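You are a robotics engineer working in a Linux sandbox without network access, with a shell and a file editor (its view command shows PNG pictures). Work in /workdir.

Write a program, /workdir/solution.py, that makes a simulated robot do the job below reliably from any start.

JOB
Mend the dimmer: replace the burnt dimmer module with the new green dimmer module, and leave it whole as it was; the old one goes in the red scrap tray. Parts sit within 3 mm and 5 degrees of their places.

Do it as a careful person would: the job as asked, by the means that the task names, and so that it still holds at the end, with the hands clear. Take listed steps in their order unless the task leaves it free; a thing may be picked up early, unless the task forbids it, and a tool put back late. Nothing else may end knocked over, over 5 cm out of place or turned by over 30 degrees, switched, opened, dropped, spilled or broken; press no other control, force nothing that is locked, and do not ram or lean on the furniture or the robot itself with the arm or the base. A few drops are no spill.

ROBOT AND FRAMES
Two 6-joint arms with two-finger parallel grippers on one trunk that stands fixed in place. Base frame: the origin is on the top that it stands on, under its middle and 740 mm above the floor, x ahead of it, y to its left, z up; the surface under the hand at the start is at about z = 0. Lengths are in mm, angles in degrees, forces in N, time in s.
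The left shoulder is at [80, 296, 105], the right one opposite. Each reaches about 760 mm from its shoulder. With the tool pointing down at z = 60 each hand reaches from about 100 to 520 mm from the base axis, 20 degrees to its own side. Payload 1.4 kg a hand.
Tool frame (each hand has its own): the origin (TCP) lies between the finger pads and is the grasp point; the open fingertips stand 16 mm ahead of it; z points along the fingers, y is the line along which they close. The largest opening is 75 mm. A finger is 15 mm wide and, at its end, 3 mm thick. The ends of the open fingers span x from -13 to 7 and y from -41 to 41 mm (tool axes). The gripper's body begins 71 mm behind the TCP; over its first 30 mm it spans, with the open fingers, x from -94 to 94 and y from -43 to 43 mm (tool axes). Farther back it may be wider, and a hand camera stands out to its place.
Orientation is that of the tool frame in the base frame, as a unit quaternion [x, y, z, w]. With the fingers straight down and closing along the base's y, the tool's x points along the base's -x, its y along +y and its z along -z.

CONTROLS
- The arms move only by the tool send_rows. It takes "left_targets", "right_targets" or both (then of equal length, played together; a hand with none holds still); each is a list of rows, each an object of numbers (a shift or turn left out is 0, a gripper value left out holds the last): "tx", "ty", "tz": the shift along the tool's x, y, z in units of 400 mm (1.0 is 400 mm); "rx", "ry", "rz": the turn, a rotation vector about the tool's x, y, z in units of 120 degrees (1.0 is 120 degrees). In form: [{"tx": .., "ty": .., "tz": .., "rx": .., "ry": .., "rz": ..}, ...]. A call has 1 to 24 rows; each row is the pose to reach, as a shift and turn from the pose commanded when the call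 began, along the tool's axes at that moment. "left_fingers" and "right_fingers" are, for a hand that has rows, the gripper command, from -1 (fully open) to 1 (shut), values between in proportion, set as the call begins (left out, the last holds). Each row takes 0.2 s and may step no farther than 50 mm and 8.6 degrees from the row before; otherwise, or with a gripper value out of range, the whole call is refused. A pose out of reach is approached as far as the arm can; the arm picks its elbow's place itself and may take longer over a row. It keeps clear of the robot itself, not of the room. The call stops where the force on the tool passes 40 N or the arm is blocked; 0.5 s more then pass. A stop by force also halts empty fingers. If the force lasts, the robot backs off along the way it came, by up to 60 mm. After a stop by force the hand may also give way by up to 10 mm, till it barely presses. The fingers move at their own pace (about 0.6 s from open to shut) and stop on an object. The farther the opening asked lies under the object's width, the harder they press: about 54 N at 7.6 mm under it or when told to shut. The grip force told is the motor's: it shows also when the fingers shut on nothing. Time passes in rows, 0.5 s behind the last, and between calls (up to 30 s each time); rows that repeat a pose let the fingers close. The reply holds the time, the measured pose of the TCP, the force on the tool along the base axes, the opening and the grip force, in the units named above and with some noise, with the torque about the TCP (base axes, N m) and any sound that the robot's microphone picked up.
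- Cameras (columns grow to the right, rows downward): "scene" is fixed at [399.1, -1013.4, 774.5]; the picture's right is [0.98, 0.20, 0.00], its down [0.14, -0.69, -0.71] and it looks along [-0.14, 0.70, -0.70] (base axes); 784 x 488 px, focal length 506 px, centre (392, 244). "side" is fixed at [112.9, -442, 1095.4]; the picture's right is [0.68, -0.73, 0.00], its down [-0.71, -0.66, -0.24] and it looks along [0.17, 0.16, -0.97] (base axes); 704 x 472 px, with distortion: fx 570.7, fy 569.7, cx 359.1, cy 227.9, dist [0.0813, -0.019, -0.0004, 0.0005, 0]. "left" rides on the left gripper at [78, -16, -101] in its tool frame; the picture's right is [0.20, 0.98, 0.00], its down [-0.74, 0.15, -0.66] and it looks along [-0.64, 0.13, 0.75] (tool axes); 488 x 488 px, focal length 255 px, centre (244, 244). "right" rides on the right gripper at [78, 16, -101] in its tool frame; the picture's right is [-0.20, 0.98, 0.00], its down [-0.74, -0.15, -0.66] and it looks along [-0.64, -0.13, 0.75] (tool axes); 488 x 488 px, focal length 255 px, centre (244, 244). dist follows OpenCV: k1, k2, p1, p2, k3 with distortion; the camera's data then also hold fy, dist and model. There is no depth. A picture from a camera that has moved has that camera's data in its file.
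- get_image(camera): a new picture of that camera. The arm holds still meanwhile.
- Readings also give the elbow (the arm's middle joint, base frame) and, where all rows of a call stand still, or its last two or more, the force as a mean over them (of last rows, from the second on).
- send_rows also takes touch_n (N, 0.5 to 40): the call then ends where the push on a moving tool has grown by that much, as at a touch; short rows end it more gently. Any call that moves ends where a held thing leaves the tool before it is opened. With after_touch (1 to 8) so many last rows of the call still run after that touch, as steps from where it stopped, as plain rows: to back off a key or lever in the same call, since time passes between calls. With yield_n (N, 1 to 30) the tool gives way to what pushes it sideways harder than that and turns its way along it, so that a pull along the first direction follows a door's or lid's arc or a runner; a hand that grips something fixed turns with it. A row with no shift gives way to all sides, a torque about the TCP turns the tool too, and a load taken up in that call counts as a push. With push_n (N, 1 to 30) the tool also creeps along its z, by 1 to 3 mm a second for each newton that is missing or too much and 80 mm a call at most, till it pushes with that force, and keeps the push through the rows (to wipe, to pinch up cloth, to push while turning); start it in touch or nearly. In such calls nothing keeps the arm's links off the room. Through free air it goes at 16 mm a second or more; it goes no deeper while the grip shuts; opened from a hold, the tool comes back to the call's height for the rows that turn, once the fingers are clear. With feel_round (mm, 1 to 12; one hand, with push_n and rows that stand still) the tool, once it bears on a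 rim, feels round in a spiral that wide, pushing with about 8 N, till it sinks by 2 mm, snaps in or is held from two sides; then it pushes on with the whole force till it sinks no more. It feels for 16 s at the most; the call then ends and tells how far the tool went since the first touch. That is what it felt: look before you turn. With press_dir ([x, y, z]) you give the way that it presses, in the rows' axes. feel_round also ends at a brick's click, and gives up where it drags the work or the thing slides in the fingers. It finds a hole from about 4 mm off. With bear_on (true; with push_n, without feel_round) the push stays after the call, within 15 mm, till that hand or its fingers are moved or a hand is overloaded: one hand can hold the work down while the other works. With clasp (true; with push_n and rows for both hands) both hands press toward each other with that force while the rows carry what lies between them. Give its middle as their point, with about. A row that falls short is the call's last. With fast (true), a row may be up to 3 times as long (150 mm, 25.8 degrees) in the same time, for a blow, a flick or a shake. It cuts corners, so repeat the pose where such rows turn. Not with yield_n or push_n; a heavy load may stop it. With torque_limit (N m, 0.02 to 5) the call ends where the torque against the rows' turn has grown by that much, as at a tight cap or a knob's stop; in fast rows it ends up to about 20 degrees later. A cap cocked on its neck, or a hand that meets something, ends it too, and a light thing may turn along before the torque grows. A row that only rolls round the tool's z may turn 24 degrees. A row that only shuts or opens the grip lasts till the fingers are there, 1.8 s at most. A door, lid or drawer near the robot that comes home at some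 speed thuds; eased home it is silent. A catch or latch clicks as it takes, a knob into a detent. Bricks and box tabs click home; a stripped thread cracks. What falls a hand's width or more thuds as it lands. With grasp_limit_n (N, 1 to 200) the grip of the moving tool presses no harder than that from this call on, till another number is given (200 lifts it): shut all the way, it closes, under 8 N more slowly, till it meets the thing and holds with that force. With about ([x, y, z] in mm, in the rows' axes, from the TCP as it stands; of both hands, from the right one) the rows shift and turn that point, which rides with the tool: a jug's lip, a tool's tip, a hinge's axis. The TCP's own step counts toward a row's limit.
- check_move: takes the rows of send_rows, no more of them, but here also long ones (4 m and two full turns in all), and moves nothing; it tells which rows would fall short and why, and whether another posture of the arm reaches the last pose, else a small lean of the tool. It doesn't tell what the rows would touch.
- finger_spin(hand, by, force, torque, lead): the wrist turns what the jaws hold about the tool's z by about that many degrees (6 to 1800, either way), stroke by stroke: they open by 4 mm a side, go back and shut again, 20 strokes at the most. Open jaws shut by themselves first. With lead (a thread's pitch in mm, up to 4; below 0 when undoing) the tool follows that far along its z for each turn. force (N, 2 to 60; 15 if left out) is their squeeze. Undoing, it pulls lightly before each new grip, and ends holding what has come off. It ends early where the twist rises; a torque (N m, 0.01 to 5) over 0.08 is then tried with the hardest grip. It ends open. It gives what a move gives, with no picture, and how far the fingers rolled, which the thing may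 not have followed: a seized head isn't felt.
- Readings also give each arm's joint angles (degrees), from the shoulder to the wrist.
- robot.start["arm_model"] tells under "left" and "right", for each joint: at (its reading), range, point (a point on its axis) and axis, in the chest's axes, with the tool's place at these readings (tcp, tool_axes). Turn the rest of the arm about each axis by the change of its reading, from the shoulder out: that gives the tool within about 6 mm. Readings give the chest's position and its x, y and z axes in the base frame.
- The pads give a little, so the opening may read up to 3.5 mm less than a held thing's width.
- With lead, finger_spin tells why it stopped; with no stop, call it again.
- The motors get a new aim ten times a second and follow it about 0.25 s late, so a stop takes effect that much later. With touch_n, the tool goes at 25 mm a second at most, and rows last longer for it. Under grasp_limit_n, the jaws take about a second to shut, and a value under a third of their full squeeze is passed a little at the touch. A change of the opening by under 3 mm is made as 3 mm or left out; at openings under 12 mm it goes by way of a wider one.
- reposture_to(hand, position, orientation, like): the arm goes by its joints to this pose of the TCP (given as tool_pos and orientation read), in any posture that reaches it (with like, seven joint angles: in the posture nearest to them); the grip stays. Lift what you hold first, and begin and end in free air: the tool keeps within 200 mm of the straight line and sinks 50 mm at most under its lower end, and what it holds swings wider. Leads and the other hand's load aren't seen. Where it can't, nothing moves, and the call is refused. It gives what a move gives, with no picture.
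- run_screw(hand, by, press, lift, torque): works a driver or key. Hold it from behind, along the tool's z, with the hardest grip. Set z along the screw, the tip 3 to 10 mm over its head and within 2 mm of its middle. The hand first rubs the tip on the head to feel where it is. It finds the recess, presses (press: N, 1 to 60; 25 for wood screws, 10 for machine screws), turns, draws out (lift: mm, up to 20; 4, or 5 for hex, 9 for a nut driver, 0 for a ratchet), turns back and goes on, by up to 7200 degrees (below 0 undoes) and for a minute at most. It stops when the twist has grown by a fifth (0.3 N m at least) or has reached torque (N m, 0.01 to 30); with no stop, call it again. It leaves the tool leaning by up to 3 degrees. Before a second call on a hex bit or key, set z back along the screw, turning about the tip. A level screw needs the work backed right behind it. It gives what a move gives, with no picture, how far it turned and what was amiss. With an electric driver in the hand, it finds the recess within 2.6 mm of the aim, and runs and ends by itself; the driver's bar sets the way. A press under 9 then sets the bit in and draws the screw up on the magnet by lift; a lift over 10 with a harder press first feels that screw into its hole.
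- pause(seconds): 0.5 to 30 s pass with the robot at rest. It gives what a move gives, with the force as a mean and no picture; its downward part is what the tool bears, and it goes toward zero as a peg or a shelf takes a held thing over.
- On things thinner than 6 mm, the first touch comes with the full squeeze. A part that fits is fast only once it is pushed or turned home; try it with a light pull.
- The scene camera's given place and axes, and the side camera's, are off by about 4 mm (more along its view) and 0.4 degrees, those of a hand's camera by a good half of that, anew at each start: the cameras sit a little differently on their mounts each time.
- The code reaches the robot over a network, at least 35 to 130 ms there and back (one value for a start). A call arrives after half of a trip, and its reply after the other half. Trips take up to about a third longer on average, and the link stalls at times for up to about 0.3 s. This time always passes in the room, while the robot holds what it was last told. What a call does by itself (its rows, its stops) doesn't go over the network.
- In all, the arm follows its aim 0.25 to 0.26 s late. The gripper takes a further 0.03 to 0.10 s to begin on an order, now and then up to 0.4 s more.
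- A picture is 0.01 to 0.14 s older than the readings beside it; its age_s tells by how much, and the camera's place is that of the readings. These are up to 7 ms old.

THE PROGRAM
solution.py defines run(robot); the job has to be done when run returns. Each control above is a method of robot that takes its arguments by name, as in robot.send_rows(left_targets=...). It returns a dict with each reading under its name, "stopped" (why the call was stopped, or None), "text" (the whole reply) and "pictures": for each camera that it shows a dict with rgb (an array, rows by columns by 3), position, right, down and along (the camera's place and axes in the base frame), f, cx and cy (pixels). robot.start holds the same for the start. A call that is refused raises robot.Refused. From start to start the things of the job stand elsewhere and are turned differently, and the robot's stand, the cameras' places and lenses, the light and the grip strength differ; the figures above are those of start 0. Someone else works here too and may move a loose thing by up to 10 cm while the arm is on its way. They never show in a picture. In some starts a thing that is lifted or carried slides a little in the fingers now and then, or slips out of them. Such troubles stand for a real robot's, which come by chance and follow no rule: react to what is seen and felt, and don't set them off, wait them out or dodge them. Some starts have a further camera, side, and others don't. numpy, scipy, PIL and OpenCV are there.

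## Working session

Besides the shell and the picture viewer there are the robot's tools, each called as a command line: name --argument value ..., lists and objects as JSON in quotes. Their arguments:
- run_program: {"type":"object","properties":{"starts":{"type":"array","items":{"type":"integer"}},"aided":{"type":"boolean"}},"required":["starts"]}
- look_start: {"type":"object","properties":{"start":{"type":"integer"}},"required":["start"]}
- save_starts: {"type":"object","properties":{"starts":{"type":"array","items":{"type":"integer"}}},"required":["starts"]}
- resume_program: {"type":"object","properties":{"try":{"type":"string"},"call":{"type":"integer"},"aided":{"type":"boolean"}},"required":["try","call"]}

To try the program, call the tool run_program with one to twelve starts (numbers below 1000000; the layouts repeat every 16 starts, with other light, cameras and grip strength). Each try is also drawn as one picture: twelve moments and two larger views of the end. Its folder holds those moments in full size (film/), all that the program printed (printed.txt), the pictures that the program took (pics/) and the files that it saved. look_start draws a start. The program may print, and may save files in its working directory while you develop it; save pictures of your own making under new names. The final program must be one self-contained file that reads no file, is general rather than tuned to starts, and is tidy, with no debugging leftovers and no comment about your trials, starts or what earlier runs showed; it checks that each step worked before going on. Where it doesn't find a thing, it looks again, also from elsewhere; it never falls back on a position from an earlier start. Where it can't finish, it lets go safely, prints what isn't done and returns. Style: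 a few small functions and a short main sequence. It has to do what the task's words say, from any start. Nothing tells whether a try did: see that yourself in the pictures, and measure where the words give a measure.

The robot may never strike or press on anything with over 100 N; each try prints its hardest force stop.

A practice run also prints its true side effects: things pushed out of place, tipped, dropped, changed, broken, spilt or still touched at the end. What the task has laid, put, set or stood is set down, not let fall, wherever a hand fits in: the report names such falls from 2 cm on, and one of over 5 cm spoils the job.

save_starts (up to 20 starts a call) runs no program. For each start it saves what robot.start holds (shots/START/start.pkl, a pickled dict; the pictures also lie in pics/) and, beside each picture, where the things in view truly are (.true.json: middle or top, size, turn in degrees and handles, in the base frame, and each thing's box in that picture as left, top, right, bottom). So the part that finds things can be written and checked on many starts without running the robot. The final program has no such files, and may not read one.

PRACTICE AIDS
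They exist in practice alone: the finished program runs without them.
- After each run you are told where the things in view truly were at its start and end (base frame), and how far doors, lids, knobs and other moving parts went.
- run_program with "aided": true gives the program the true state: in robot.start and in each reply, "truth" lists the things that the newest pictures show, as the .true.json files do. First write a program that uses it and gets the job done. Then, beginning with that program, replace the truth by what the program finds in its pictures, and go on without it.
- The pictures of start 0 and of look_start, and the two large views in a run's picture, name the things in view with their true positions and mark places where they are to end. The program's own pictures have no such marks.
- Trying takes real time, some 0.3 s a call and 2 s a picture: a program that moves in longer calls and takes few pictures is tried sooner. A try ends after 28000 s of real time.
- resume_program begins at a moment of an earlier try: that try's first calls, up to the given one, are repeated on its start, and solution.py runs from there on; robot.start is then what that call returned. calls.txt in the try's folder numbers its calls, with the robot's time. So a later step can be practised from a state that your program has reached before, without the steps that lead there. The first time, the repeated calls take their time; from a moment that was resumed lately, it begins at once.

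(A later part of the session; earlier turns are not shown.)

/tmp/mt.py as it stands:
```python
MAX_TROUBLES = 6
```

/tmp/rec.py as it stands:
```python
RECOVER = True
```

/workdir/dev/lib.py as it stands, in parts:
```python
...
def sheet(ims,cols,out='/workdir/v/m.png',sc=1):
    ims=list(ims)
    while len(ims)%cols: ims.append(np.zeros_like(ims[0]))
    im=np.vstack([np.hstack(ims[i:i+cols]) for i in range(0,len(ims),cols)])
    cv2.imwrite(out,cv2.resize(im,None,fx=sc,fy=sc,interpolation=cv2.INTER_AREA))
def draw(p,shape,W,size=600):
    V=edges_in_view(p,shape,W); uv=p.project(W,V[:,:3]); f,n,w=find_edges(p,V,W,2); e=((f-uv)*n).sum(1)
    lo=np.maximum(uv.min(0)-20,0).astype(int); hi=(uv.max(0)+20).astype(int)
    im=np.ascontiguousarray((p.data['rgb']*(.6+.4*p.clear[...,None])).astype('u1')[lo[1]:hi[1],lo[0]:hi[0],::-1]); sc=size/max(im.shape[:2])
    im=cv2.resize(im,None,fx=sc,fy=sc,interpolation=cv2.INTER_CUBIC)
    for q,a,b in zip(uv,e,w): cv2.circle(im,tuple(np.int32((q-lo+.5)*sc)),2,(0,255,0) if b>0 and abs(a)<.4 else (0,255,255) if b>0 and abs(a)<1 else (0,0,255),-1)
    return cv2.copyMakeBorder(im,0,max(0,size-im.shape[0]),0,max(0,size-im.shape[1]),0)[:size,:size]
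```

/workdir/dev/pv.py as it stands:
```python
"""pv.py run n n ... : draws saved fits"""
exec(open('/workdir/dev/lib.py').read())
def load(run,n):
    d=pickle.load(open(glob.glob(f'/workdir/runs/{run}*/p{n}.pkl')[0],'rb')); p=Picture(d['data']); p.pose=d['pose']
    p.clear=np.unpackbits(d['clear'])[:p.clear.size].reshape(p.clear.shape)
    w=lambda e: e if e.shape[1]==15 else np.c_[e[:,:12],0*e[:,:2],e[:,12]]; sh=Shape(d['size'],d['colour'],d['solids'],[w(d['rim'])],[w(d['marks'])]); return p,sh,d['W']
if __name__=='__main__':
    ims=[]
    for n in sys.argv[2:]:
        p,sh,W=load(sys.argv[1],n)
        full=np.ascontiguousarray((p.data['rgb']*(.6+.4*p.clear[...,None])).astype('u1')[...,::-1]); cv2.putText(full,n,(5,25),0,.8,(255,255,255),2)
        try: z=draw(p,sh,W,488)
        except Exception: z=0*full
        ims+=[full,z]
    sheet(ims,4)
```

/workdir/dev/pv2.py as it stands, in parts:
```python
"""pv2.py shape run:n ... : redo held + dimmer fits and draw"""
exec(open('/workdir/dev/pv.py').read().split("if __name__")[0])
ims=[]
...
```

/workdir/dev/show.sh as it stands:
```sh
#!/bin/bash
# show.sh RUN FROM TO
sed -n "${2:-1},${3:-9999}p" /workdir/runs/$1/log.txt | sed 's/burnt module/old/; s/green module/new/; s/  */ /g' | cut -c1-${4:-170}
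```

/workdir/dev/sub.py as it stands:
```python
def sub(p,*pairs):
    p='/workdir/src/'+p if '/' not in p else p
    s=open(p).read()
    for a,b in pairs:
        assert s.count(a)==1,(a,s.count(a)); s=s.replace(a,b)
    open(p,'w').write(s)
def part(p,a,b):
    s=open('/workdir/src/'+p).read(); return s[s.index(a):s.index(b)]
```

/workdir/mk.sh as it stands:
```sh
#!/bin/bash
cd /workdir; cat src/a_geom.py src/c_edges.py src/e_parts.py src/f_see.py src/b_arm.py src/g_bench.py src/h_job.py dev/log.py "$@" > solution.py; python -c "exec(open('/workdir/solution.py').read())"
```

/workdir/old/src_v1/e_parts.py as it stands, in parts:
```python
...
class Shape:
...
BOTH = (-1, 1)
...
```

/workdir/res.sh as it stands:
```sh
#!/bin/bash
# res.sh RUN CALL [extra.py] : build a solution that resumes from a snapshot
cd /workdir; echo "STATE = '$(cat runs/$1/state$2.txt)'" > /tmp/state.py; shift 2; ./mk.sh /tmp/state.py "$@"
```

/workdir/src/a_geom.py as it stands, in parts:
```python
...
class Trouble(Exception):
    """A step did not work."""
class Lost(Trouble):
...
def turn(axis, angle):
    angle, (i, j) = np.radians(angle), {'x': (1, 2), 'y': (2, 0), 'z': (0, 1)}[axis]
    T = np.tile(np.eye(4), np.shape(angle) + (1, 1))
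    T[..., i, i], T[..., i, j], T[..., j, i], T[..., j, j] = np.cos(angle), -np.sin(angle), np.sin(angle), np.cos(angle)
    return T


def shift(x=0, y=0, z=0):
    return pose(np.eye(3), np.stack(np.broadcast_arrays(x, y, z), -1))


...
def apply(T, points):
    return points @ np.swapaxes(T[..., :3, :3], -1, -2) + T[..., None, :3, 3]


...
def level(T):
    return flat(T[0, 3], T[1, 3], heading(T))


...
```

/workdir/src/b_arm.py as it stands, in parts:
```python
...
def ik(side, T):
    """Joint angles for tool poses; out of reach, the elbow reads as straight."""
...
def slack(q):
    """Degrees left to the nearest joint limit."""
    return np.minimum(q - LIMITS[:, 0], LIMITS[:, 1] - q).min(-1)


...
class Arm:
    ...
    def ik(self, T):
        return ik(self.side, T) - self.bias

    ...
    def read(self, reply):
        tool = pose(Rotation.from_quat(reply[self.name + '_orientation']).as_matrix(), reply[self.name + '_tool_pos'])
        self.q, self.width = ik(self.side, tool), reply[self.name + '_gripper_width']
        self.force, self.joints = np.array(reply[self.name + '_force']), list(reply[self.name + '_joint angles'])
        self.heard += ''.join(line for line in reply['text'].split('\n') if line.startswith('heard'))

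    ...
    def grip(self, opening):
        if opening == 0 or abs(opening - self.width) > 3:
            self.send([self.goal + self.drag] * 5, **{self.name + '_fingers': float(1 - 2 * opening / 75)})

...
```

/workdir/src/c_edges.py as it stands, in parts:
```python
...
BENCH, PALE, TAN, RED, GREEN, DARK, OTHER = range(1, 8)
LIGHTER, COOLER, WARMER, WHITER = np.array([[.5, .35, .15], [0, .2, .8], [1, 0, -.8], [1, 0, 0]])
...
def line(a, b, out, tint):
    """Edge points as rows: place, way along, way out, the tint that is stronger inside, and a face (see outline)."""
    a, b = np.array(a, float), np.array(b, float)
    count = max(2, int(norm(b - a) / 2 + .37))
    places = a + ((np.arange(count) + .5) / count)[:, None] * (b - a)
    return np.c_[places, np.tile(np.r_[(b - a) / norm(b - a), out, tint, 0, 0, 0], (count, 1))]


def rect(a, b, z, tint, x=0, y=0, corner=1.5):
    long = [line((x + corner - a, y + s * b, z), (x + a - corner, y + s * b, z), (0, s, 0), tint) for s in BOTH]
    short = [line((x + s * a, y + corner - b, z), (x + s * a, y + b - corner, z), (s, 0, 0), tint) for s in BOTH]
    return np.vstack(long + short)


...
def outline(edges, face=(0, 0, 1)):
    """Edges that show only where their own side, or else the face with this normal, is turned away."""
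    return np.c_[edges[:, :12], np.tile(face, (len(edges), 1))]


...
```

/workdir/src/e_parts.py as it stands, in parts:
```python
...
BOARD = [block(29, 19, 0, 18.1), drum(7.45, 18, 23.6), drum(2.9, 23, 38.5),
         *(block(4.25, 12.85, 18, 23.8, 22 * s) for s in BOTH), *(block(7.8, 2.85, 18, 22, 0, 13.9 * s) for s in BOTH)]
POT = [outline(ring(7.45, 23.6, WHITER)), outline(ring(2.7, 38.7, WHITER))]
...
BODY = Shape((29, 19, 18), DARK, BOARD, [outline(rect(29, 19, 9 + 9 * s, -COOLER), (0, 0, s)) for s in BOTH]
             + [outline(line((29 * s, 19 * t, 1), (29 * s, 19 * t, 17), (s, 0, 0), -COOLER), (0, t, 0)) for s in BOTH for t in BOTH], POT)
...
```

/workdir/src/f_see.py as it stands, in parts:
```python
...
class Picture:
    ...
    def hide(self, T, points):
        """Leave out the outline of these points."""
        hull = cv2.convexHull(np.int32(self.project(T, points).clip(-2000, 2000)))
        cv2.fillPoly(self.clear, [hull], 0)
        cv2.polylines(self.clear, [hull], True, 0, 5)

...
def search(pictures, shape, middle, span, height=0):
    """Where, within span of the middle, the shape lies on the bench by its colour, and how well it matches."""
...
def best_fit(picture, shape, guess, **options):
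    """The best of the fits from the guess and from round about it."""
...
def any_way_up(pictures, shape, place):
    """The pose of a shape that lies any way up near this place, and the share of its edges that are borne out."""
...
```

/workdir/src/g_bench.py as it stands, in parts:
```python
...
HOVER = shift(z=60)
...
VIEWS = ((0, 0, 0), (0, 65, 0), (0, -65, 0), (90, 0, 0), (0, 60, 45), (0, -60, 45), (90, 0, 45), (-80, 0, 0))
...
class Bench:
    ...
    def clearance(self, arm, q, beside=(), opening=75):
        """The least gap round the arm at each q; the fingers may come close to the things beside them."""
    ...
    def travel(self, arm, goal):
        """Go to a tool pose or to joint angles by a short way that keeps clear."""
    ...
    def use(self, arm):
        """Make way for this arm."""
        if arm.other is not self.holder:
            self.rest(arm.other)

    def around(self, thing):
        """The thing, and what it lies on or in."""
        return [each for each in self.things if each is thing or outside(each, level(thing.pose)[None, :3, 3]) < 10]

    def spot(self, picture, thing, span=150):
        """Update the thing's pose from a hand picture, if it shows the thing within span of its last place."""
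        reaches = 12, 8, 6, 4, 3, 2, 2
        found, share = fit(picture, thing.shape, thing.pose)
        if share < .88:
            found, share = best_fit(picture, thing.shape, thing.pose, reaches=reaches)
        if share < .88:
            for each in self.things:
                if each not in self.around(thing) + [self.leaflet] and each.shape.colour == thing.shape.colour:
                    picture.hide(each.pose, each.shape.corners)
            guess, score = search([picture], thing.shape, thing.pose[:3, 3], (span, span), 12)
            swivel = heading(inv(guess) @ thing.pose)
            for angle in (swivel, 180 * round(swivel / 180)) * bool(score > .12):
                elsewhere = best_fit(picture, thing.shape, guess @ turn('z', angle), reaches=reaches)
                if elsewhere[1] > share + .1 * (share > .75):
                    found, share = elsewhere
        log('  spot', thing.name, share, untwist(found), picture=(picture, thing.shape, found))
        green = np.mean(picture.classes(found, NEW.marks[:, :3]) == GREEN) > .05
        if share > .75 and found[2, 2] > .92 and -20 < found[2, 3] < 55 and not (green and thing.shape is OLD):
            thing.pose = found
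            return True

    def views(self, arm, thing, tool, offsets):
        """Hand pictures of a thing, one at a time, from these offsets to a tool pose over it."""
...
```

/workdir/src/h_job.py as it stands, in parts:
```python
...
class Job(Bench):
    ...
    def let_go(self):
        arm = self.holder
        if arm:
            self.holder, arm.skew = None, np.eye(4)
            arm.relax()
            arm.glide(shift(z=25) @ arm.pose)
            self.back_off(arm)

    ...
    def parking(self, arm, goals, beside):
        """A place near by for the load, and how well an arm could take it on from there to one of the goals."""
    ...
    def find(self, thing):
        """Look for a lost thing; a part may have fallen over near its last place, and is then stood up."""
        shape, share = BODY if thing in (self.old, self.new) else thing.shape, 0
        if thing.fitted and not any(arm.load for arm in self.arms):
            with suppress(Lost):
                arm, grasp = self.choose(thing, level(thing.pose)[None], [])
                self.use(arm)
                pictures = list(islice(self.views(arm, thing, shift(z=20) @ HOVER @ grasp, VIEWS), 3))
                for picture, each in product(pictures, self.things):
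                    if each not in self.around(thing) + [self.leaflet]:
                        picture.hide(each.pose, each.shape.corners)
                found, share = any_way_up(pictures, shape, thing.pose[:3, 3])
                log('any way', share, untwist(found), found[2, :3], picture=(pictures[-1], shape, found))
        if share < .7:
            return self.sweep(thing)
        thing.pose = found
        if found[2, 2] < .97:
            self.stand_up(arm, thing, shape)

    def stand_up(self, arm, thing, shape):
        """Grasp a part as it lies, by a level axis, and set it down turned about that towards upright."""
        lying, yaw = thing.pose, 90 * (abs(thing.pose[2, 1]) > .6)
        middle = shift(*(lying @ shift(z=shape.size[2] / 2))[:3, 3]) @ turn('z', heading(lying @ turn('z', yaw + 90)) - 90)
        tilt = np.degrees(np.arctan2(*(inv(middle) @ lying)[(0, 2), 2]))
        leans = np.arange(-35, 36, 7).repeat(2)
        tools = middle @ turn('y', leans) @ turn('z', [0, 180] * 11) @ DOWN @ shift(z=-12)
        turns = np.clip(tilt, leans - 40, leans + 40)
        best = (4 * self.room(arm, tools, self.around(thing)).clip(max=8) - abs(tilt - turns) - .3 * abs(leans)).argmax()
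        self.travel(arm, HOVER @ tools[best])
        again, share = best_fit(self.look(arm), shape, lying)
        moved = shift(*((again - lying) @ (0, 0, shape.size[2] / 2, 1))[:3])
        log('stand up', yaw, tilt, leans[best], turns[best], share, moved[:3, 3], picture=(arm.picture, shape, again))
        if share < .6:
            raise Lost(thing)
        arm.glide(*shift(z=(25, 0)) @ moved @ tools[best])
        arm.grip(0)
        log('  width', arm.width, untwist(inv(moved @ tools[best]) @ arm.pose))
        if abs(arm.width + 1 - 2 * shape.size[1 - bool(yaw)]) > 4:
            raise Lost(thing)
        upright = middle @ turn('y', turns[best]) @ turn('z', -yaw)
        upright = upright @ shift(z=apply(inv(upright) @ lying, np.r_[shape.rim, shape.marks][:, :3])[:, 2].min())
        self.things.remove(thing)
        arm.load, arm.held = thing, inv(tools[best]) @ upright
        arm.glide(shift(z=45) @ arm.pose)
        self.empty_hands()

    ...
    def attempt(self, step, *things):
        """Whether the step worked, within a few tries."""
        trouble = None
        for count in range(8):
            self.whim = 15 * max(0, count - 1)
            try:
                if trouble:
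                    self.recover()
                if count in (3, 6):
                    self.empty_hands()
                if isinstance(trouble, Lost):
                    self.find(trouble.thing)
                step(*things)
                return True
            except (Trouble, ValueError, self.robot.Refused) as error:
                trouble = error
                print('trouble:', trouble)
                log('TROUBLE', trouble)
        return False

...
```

```bash
cd /workdir; cat > /tmp/t2.py <<'EOF'
import sys; sys.argv=['x']
src=open('/workdir/dev/pv.py').read().replace("if __name__=='__main__':","if 0:"); exec(src)
ps=[load('055_start405',n)[0] for n in range(16,23)]
T,share=any_way_up(ps[:3],BODY,(250,-40))
ims=[]
for flip in (0,180):
    U=T@shift(z=9)@turn('x',flip)@shift(z=-9)
    r=[best_fit(p,BODY,U) for p in ps]
    print(flip,np.round([s for _,s in r],2))
    ims+=[draw(p,BODY,W,260) for p,(W,s) in zip(ps,r)]
sheet(ims,7)
EOF
python /tmp/t2.py
```

```text
0 [0.77 0.76 0.83 0.77 0.8  0.84 0.75]
180 [0.64 0.63 0.53 0.48 0.71 0.63 0.59]
```

View /workdir/v/m.png

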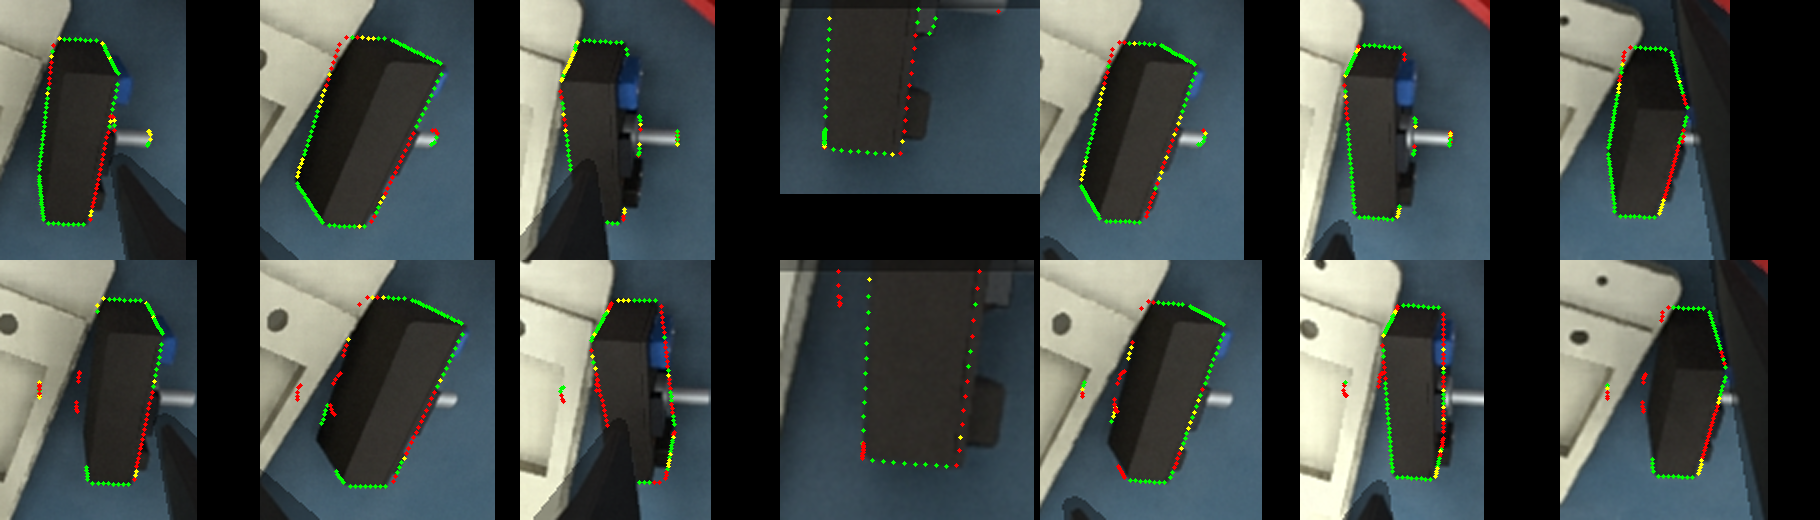

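```bash
cd /workdir; cat > /tmp/ed.py <<'EOF'
exec(open('/workdir/dev/sub.py').read())
sub('e_parts.py', (part('e_parts.py', "BODY = ", "OLD = "), '''STEM = [outline(line(apply(T, np.array([[3, 0, 25]]))[0], apply(T, np.array([[3, 0, 38]]))[0], T[:3, :2] @ (.92, .38), WHITER),
                T[:3, :2] @ (.92, -.38)) for T in turn('z', range(0, 360, 45))]
BODY = Shape((29, 19, 18), DARK, BOARD, [outline(rect(29, 19, 9 + 9 * s, -COOLER), (0, 0, s)) for s in BOTH]
             + [outline(line((29 * s, 19 * t, 1), (29 * s, 19 * t, 17), (s, 0, 0), -COOLER), (0, t, 0))
                for s, t in product(BOTH, BOTH)], POT + STEM)
'''))
sub('e_parts.py', ('''STEM = [outline(line(apply(T, np.array([[3, 0, 25]]))[0], apply(T, np.array([[3, 0, 38]]))[0], T[:3, :2] @ (.92, .38), WHITER),
                T[:3, :2] @ (.92, -.38)) for T in turn('z', range(0, 360, 45))]
''', '''STEM = [outline(line(R @ (3, 0, 25), R @ (3, 0, 38), R @ (.92, .38, 0), WHITER), R @ (.92, -.38, 0))
        for R in turn('z', range(0, 360, 45))[:, :3, :3]]
'''))
EOF
python /tmp/ed.py; python /tmp/t2.py; python /tmp/t1.py; ./res.sh 055_start405 119 /tmp/mt.py /tmp/rec.py
```

```text
0 [0.74 0.75 0.75 0.79 0.76 0.82 0.74]
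180 [0.55 0.54 0.5  0.49 0.56 0.55 0.5 ]
055_start401 (12, 13, 14)  [252. 119.  16.] [-0.02 -0.47  0.88] best 0.92 [0.92 0.95 0.78] [0.53 0.75 0.7 ] [0. 0. 0.] 2.6
055_start401 (12, 13, 14) hid [217. 163.   7.] [0.84 0.45 0.31] best 0.42 [0.42 0.36 0.68] [0.3  0.18 0.53] [0.   0.25 0.  ] 3.1
055_start401 (15, 16, 17)  [252. 119.  15.] [-0.04 -0.51  0.86] best 0.85 [0.9  0.95 0.84] [0.62 0.79 0.9 ] [0. 0. 0.] 2.6
055_start401 (15, 16, 17) hid [168.  81.   3.] [-0.29 -0.88  0.39] best 0.36 [0.5  0.18 0.35] [0.51 0.11 0.32] [1.   0.62 1.  ] 3.0
055_start401 (17, 18, 19)  [251. 120.  15.] [ 0.02 -0.44  0.9 ] best 0.84 [0.83 0.87 0.83] [0.89 0.67 0.43] [0. 0. 0.] 2.8
055_start401 (17, 18, 19) hid [174.  86.  16.] [-0.17 -0.93  0.33] best 0.26 [0.32 0.27 0.14] [0.24 0.39 0.  ] [1.   1.   0.12] 2.9
055_start405 (16, 17, 18)  [240. -35.  18.] [ 0. -1. -0.] best 0.74 [0.74 0.75 0.75] [0.73 0.98 0.55] [0. 0. 0.] 2.9
055_start405 (16, 17, 18) hid [311. -89.  22.] [ 0.03 -0.99 -0.17] best 0.24 [0.22 0.34 0.24] [0.28 0.44 0.2 ] [1. 1. 1.] 3.0
055_start405 (19, 20, 21)  [240. -34.  19.] [ 0.  1. -0.] best 0.79 [0.79 0.77 0.83] [0.28 0.96 0.77] [0. 0. 0.] 2.9
055_start405 (19, 20, 21) hid [337. -26.  22.] [-0.88  0.3   0.37] best 0.37 [0.35 0.12 0.37] [0.35 0.04 0.26] [1.  0.5 1. ] 3.1
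055_start405 (20, 21, 22)  [240. -34.  19.] [-0.01 -1.    0.01] best 0.78 [0.76 0.83 0.74] [0.95 0.78 0.35] [0. 0. 0.] 3.0
055_start405 (20, 21, 22) hid [319. -79.  20.] [-0.09 -0.99 -0.08] best 0.26 [0.24 0.23 0.45] [0.38 0.24 0.33] [1.  1.  0.5] 3.1
```

```bash
cd /workdir; cat > /tmp/ed.py <<'EOF'
exec(open('/workdir/dev/sub.py').read())
sub('h_job.py', ("        if share < .7:\n            return self.sweep", "        if share < .6:\n            return self.sweep"), ("        if share < .6:\n            raise Lost(thing)\n", "        if share < .55:\n            raise Lost(thing)\n"))
EOF
python /tmp/ed.py; ./res.sh 055_start405 119 /tmp/mt.py /tmp/rec.py
```

```text
(no output)
```

resume_program --try "055_start405" --call 119 --aided true

```text
start 405: the program ran to its end; ended at 617 s after 198 calls; force stops 0; side effects: none; picture: runs/057_start405/film.png
truly, at the start (base frame, mm): dimmer base middle [264.0, -342.0, 6.0], turned -26.0 degrees; green dimmer module middle [351.0, -526.0, 20.0], turned -93.0 degrees; dimmer cover middle [264.0, -342.0, 21.0], turned -26.0 degrees; dimmer knob middle [264.0, -342.0, 43.0], turned -26.0 degrees; red scrap tray top [182.0, -141.0, 4.0], turned -46.0 degrees; leaflet middle [578.0, -161.0, 133.0], turned -82.0 degrees; scrap tray middle [182.0, -141.0, 15.0], turned -46.0 degrees; masking tape middle [698.0, 190.0, 13.0], turned -6.0 degrees; bench bin middle [718.0, 370.0, 30.0], turned -92.0 degrees
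truly, at the end (base frame, mm): dimmer base middle [260.0, -344.0, 6.0], turned -26.0 degrees; green dimmer module middle [260.0, -344.0, 24.0], turned -26.0 degrees; dimmer cover middle [260.0, -344.0, 21.0], turned -26.0 degrees; dimmer knob middle [260.0, -344.0, 43.0], turned -26.0 degrees; burnt dimmer module middle [180.0, -141.0, 24.0], turned 44.0 degrees; red scrap tray top [181.0, -141.0, 4.0], turned -46.0 degrees
L27 put the burnt module in the tray | trouble: the burnt module is not where it was expected
calls 317 clock 617.0
```

```bash
cd /workdir; dev/show.sh 057_start405 27 70 170 | grep -v "true: base \[293 -34 6\] y61 t0 | new \[ 351 -526 20\] y-93 t0 | cover \[ 297 -272 13\] y61 t0 | knob \[ 387 -181 9\] y1 t0 | old \[227"; ./res.sh 055_start401 101 /tmp/mt.py /tmp/rec.py
```

```text
trouble: the old is not where it was expected
 at call 139
choose old [(29, 'left'), (39, 'left'), (36, 'left'), (25, 'left'), (32, 'right'), (42, 'right'), (39, 'right'), (-67, 'right')] 
 travel right spread 0 least 22.84 ends 32.5 high 0.0 
 travel right spread 20 least 38.79 ends 38.79 high 0.0 
 travel right spread 20 least 35.49 ends 35.49 high 0.0 
any way 0.75 [249.08 -35.27 19.29 64. -78.57 -78.79] [-0.02 1. -0.01] [p7]
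 travel right spread 20 least 31.49 ends 35.57 high 0.0 
stand up 90 -90.57 -35 -75.0 0.77 [ 0.89 1.05 -0.56] [p8]
 width 57.5 [ 2.4 -2.24 0.77 0.25 0.01 -0.62] 
park old 8.74 -1.21 [ 150. 90. 0. -0. -0. -120.] 
 travel right spread 20 least 28.82 ends 28.82 high 0.0 
 lower [0.5 0.12 4.6 ] [ 0.4 -1. 0.3] 
 lower [0.39 0.49 0.91] [1.9 0.5 1.8] 
 lower [-0.09 0.77 0.53] [ 0.7 -0.5 2. ] 
 lower [-0.34 0.93 -0.14] [-0.6 -2.3 7.7] 
choose old [(29, 'left'), (53, 'left'), (48, 'left'), (35, 'left'), (50, 'right'), (1, 'right'), (-59, 'right'), (-72, 'right')] 
 travel right spread 20 least 24.85 ends 24.85 high 0.0 
 travel left spread 20 least 29.52 ends 29.52 high 0.0 
 spot old 0.99 [ 153.02 81.23 1.12 0.17 0.05 -122.02] [p9]
 true: base [293 -34 6] y61 t0 | new [ 351 -526 20] y-93 t0 | cover [ 297 -272 13] y61 t0 | knob [ 387 -181 9] y1 t0 | old [153 83 20] y58 t0
 learn left 1.19 [ 6.81 7.63 1.12 0.04 0.14 -1.7 ] [0.14 0.16 0. 0.13 0.86 0.65] 
 offset 0.99 [ 0.76 -3.2 51.13 0.36 160.28 -0.25] [0.4 0.3 0.7] [p10]
 true: base [293 -34 6] y61 t0 | new [ 351 -526 20] y-93 t0 | cover [ 297 -272 13] y61 t0 | knob [ 387 -181 9] y1 t0 | old [153 83 20] y58 t0
 miss [ 0.44 3.2 -1.08 -0.22 -0.28 -0.22] 
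 offset 0.99 [ -0.22 1.69 50.41 -0.03 160.21 -0.11] [-0.5 0.3 0.3] [p11]
 true: base [293 -34 6] y61 t0 | new [ 351 -526 20] y-93 t0 | cover [ 297 -272 13] y61 t0 | knob [ 387 -181 9] y1 t0 | old [153 83 20] y58 t0
 miss [-0.74 -1.69 -1.42 -0.07 -0.21 0.04] 
take old left 37.0 [ 2.06 -0.38 0.35 -0.01 0.47 -0.21] 
 held old 0.97 [ 7.57 0.15 26.07] [-0.24 0.15 -0.14 -0.48 -0.7 -0.08] 
 travel left spread 20 least 32.38 ends 32.38 high 17.71 
 held old 0.7 [ 7.53 0.07 25.58] [-0.12 -0.09 0.48 -0.16 -0.57 -0.3 ] 
 spot scrap tray 1.0 [ 181.64 -140.1 4.71 0.74 1.02 133.88] [p12]
 true: base [293 -34 6] y61 t0 | new [ 351 -526 20] y-93 t0 | cover [ 297 -272 13] y61 t0 | knob [ 387 -181 9] y1 t0 | old [ 193 -125 100] y44 t1
 learn left 1.5 [-1.06 -9.17 4.71 0.97 -0.21 0.78] [-0.42 0.49 0. -0.15 1.09 0.56] 
 travel left spread 20 least 19.0 ends 19.0 high 8.65 
 lower [-0.02 -1.52 5.37] [ 0.4 -0.6 0.9] 
 lower [-0.73 -1.07 -0.82] [-0.3 1.2 0. ] 
 lower [-0.44 -0.76 -1.73] [ 1.4 -3.2 5.9] 
 travel left spread 20 least 33.61 ends 33.61 high 0.0 
 spot scrap tray 1.0 [ 180.65 -141.65 2.57 0.51 0.95 133.85] [p13]
```

resume_program --try "055_start401" --call 101 --aided true

```text
start 401: the program ran to its end; ended at 713 s after 267 calls; force stops 0; side effects: none; picture: runs/058_start401/film.png
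truly, at the start (base frame, mm): dimmer base middle [224.0, 183.0, 6.0], turned -127.0 degrees; green dimmer module middle [222.0, -40.0, 20.0], turned -120.0 degrees; dimmer cover middle [224.0, 183.0, 21.0], turned -127.0 degrees; dimmer knob middle [224.0, 183.0, 43.0], turned -127.0 degrees; red scrap tray top [123.0, 561.0, 4.0], turned -80.0 degrees; leaflet middle [496.0, 109.0, 133.0], turned -98.0 degrees; bench bin middle [668.0, -280.0, 30.0], turned -88.0 degrees; masking tape middle [648.0, 540.0, 13.0], turned -6.0 degrees; scrap tray middle [123.0, 561.0, 15.0], turned -80.0 degrees
truly, at the end (base frame, mm): dimmer base middle [224.0, 184.0, 6.0], turned -127.0 degrees; green dimmer module middle [223.0, 184.0, 24.0], turned -127.0 degrees; dimmer cover middle [224.0, 184.0, 21.0], turned -127.0 degrees; dimmer knob middle [224.0, 184.0, 43.0], turned -127.0 degrees; burnt dimmer module middle [124.0, 557.0, 24.0], turned -20.0 degrees; red scrap tray top [123.0, 561.0, 4.0], turned -80.0 degrees; scrap tray middle [123.0, 561.0, 15.0], turned -80.0 degrees
L30 put the burnt module in the tray | trouble: the burnt module is not where it was expected
L73 put the burnt module in the tray | trouble: the burnt module is not where it was expected
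L90 put the burnt module in the tray | trouble: the left arm was stopped: stopped in row 10 (left hand): the held thing left the tool; the commanded pose is now the meas
L115 put the burnt module in the tray | trouble: the burnt module is not where it was expected
calls 368 clock 712.5
```

```bash
cd /workdir; dev/show.sh 058_start401 30 140 170 | sed 's/true: base \(\[[^]]*\]\).*| old/true: base \1 old/' | grep -v travel | uniq
```

```text
trouble: the old is not where it was expected
 at call 123
 true: base [209 96 6] old [253 120 25] y-90 t26
choose old [(-22, 'left'), (-22, 'left'), (-4, 'left'), (-7, 'left'), (-25, 'right'), (-7, 'right'), (-10, 'right')] 
any way 0.61 [ 259.33 121.21 25.25 94.1 -109.99 -28.08] [ 0.18 0.61 -0.78] [p8]
 true: base [209 96 6] old [253 120 25] y-90 t26
stand up 90 -141.61 -35 -75.0 0.62 [-5.34 -3.96 -3.65] [p9]
 true: base [209 96 6] old [253 120 25] y-90 t26
 width 58.7 [-0.05 -0.82 0.63 -0.21 -0.28 -0.17] 
park old 18.14 -2.57 [270. 240. 0. 0. 0. 0.] 
 lower [-0.46 1.58 5.02] [ 0.5 -1.1 0.1] 
 lower [0.14 1.3 3.43] [-0.2 -0.1 2.5] 
 lower [ 0.45 -0.87 2.65] [-0.4 1.6 5.1] 
choose old [(63, 'left'), (56, 'left'), (46, 'left'), (-8, 'left')] 
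 spot old 0.63 [273.91 233.01 -3.65 -2.16 -0.42 -0.15] [p10]
 true: base [208 96 6] old [272 234 19] y0 t90
 spot old 0.61 [286.89 250.17 -53.25 -0.11 -1.1 -1.07] [p11]
 true: base [208 96 6] old [272 234 19] y0 t90
 spot old 0.59 [270.73 229.67 5.77 -1.54 -0.04 0.44] [p12]
 true: base [208 96 6] old [272 234 19] y0 t90
 spot old 0.59 [270.81 232.21 4.2 -2.57 -0.76 0.18] [p13]
 true: base [208 96 6] old [272 234 19] y0 t90
 spot old 0.51 [283.42 246.54 -55.75 0.12 0.72 -0.16] [p14]
 true: base [208 96 6] old [272 234 19] y0 t90
 spot old 0.58 [276.94 223.7 -20.8 0.38 -0.01 0.51] [p15]
 true: base [208 96 6] old [272 234 19] y0 t90
 spot old 0.63 [273.52 231.9 3.16 -2.5 -0.75 0.21] [p16]
 true: base [208 96 6] old [272 234 19] y0 t90
 spot old 0.65 [300.35 232.36 -40.37 -0.58 -0.08 -1.7 ] [p17]
 true: base [208 96 6] old [272 234 19] y0 t90
trouble: the old is not where it was expected
 at call 162
 true: base [208 96 6] old [272 234 19] y0 t90
choose old [(71, 'left'), (63, 'left'), (56, 'left'), (-37, 'left')] 
any way 0.84 [275.29 214.79 13.63 -89.46 0.3 0.74] [-0.01 -1. 0.01] [p18]
 true: base [208 96 6] old [272 234 19] y0 t90
stand up 90 89.46 35 75.0 0.68 [-4.08 -0.81 4.56] [p19]
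 true: base [208 96 6] old [272 234 19] y0 t90
 width 57.7 [-2.67 1.65 0.32 0.22 -0.56 0.18] 
park old 62.66 26.46 [270. 360. 0. 0. 0. 0.] 
 !! 175 send_rows [] stopped in row 10 (left hand): the held thing left the tool; the commanded pose is now the measured one
 stop [0.1 0.2 0.1] [-0.03 0.02 -0.04 0.03 -0.15 -0.02] 
trouble: the left arm was stopped: stopped in row 10 (left hand): the held thing left the tool; the commanded pose is now the measured one
 at call 175
 true: base [208 96 6] old [267 279 19] y-3 t90
choose old [(88, 'left'), (60, 'left'), (58, 'left'), (38, 'left')] 
 spot old 0.47 [273.07 281.39 -44.45 0.29 -0.01 -2.82] [p20]
 true: base [208 96 6] old [267 279 19] y-3 t90
 spot old 0.59 [272.53 293.98 -37.29 -1.31 -1.08 -3.51] [p21]
 true: base [208 96 6] old [267 279 19] y-3 t90
 spot old 0.55 [268.69 268.09 -15.76 -0.01 -0.05 -2.23] [p22]
 true: base [208 96 6] old [267 279 19] y-3 t90
 spot old 0.44 [266.35 277.74 7.49 -0.06 -0.23 -3.04] [p23]
 true: base [208 96 6] old [267 279 19] y-3 t90
 spot old 0.5 [270.83 265.55 -42.33 0.13 -0.05 -2.51] [p24]
 true: base [208 96 6] old [267 279 19] y-3 t90
 spot old 0.38 [274.58 258.1 -20.04 -0.04 -0.06 -91.96] [p25]
 true: base [208 96 6] old [267 279 19] y-3 t90
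 spot old 0.56 [284.75 280.6 -32.82 -0.21 -0.12 -2.86] [p26]
 true: base [208 96 6] old [267 279 19] y-3 t90
trouble: the old is not where it was expected
 at call 191
 true: base [208 96 6] old [267 279 19] y-3 t90
choose old [(80, 'left'), (83, 'left'), (83, 'left'), (44, 'left')] 
any way 0.89 [270.41 260.7 16.64 -90.2 0.24 -2.14] [ 0.02 -1. -0. ] [p27]
 true: base [208 96 6] old [267 279 19] y-3 t90
stand up 90 90.2 35 75.0 0.77 [-5.94 -1.92 1.74] [p28]
 true: base [208 96 6] old [267 279 19] y-3 t90
 width 57.4 [-3.01 3.25 1.45 -0.37 -0.38 0.33] 
park old 64.83 34.94 [270. 360. 0. 0. 0. 0.] 
 lower [-0.85 0.75 3.95] [-0.6 -1. 0. ] 
 lower [-0.45 0.85 -0.55] [-0.7 -1.1 1.9] 
 lower [-0.25 0.75 -0.85] [ 0.5 -1.4 6.5] 
choose old [(66, 'left'), (95, 'left'), (31, 'left'), (11, 'left')] 
 spot old 1.0 [267.71 356.02 -0.6 0.06 1.39 1.92] [p29]
 true: base [208 96 6] old [267 354 20] y2 t0
 learn left 1.52 [ 0.48 -4.93 -0.6 0.06 1.39 2.48] [ 0.55 -0.11 0. -0.51 -0.91 1.24] 
 offset 1.0 [ -1.33 0.29 49.81 0.21 160.33 0.1 ] [ 0.8 -0.7 0.9] [p30]
 true: base [208 96 6] old [267 354 20] y2 t0
 miss [-1.99 -0.28 -1.62 0.04 -0.33 -0.15] 
```

```bash
cd /workdir; python dev/pv.py 058_start401 8 9 18 19
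```

```text
(no output)
```

View /workdir/v/m.png

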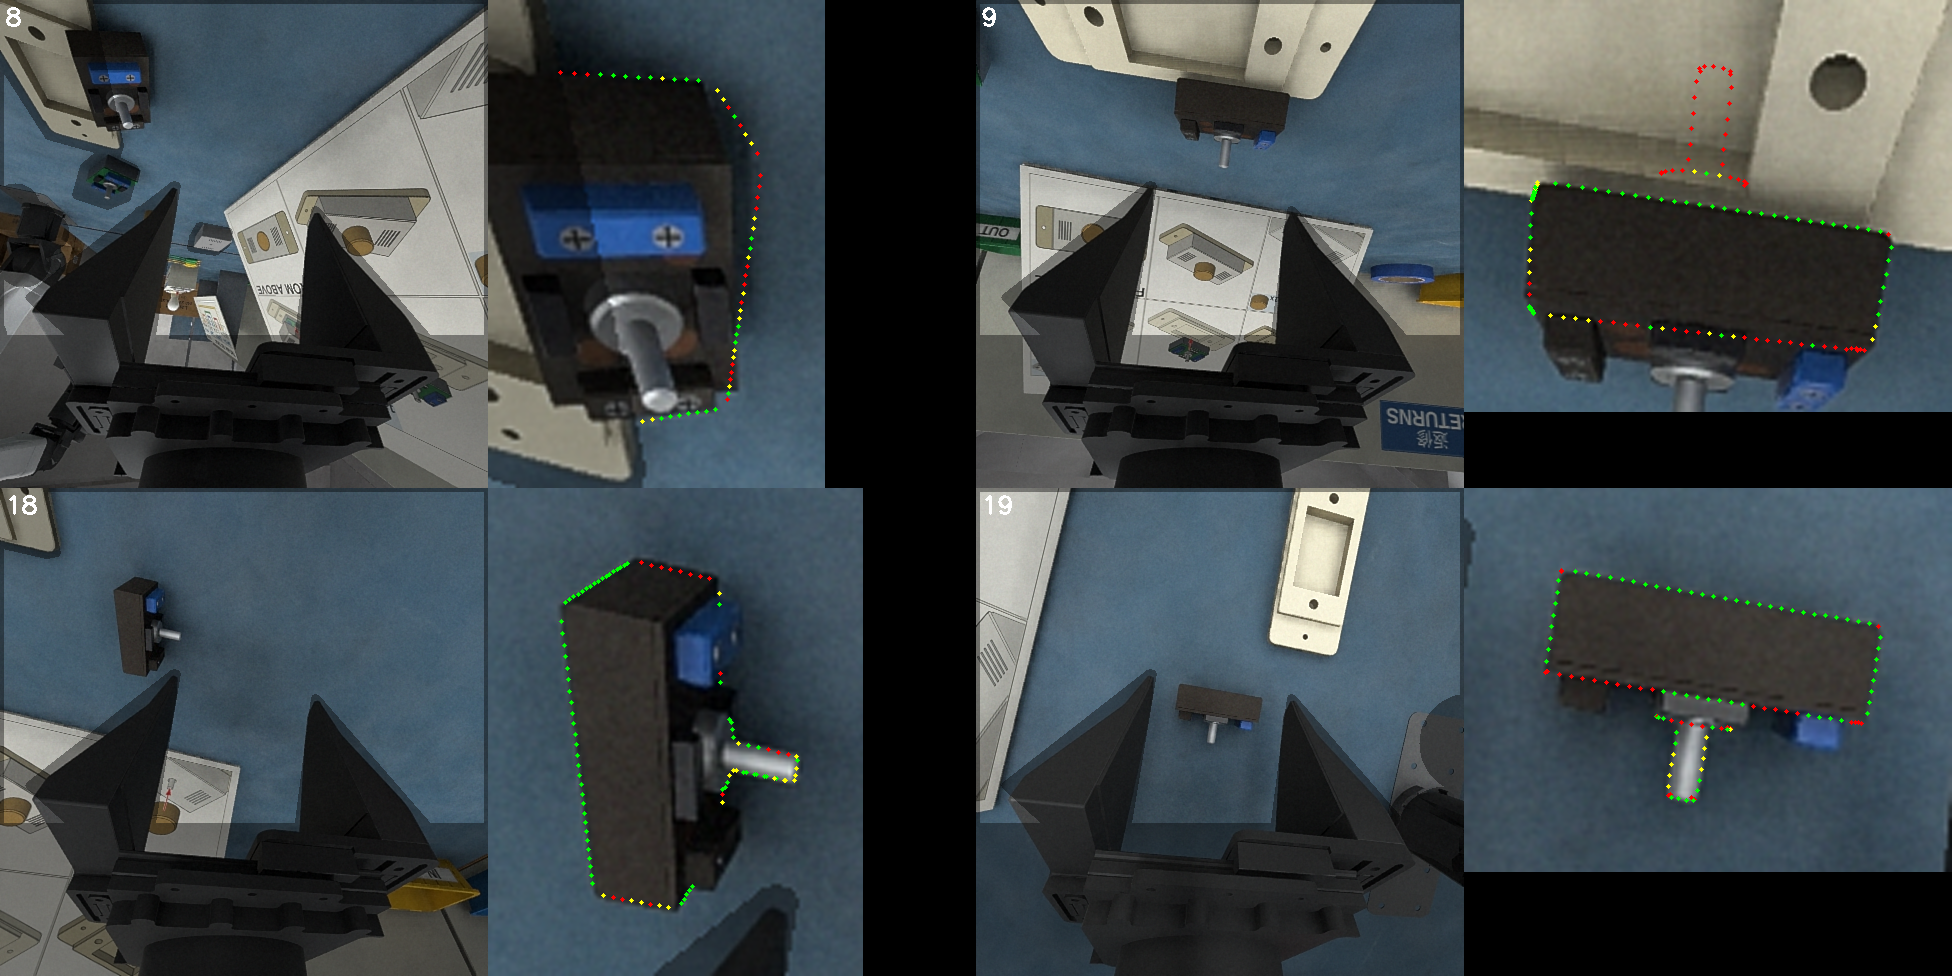

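```bash
cd /workdir; cat > /tmp/ed.py <<'EOF'
exec(open('/workdir/dev/sub.py').read())
sub('g_bench.py', ('''            for each in self.things:
                if each not in self.around(thing) + [self.leaflet] and each.shape.colour == thing.shape.colour:
                    picture.hide(each.pose, each.shape.corners)
            guess, score = search([picture], thing.shape''', '''            guess, score = search([self.single_out(picture, thing)], thing.shape'''),
('''    def spot(self''', '''    def single_out(self, picture, thing):
        """The picture without what could be taken for this thing."""
        for each in self.things:
            alike = each.shape.colour == thing.shape.colour or each.shape.solids is thing.shape.solids
            if alike and each not in self.around(thing) + [self.leaflet]:
                picture.hide(each.pose, each.shape.corners)
        return picture

    def spot(self'''))
sub('h_job.py', (part('h_job.py', "                pictures = list(islice(", "                found, share = any_way_up"),
'''                views = self.views(arm, thing, shift(z=20) @ HOVER @ grasp, VIEWS)
                pictures = [self.single_out(picture, thing) for picture in islice(views, 3)]
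'''), ("for count in range(8):\n            self.whim = 15 * max(0, count - 1)", "for count in range(12):\n            self.whim = 15 * min(max(0, count - 1), 4)"),
("if count in (3, 6):", "if count in (3, 6, 9):"))
EOF
python /tmp/ed.py; cat > dev/drop.py <<'EOF'
MAX_TROUBLES = 9
_take = Job.take
PLAN = [('new', 'x', 65), ('new', 'y', 45), ('cover', 'x', 25), ('knob', 'y', 45), ('old', 'x', -65), ('new', 'x', -50), ('knob', 'x', 30), ('cover', 'y', 35)]
def take(job, thing, *a):
    arm = _take(job, thing, *a)
    if 'drop' not in _S:
        _S['drop'] = PLAN[int(job.robot.start['pictures']['left']['rgb'].sum()) % len(PLAN)]; print('trouble: PLAN', _S['drop'])
    if _S['drop'] and thing is getattr(job, _S['drop'][0]):
        _, axis, angle = _S['drop']; _S['drop'] = None
        job.let_go(); job.use(arm)
        place = job.parking(arm, level(job.dimmer.pose)[None], [job.dimmer])[0]
        ways = shift(z=65) @ place @ turn('z', [0, 180, 90, -90, 0, 180, 90, -90]) @ turn(axis, [angle] * 4 + [-angle] * 4) @ inv(arm.held)
        q = arm.ik(ways); best = np.minimum(slack(q), job.clearance(arm, q, opening=60)).argmax()
        job.travel(arm, q[best]); arm.grip(75)
        arm.width = 0
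        raise Trouble('FORCED DROP')
    return arm
Job.take = take
EOF
./mk.sh dev/drop.py
```

```text
(no output)
```

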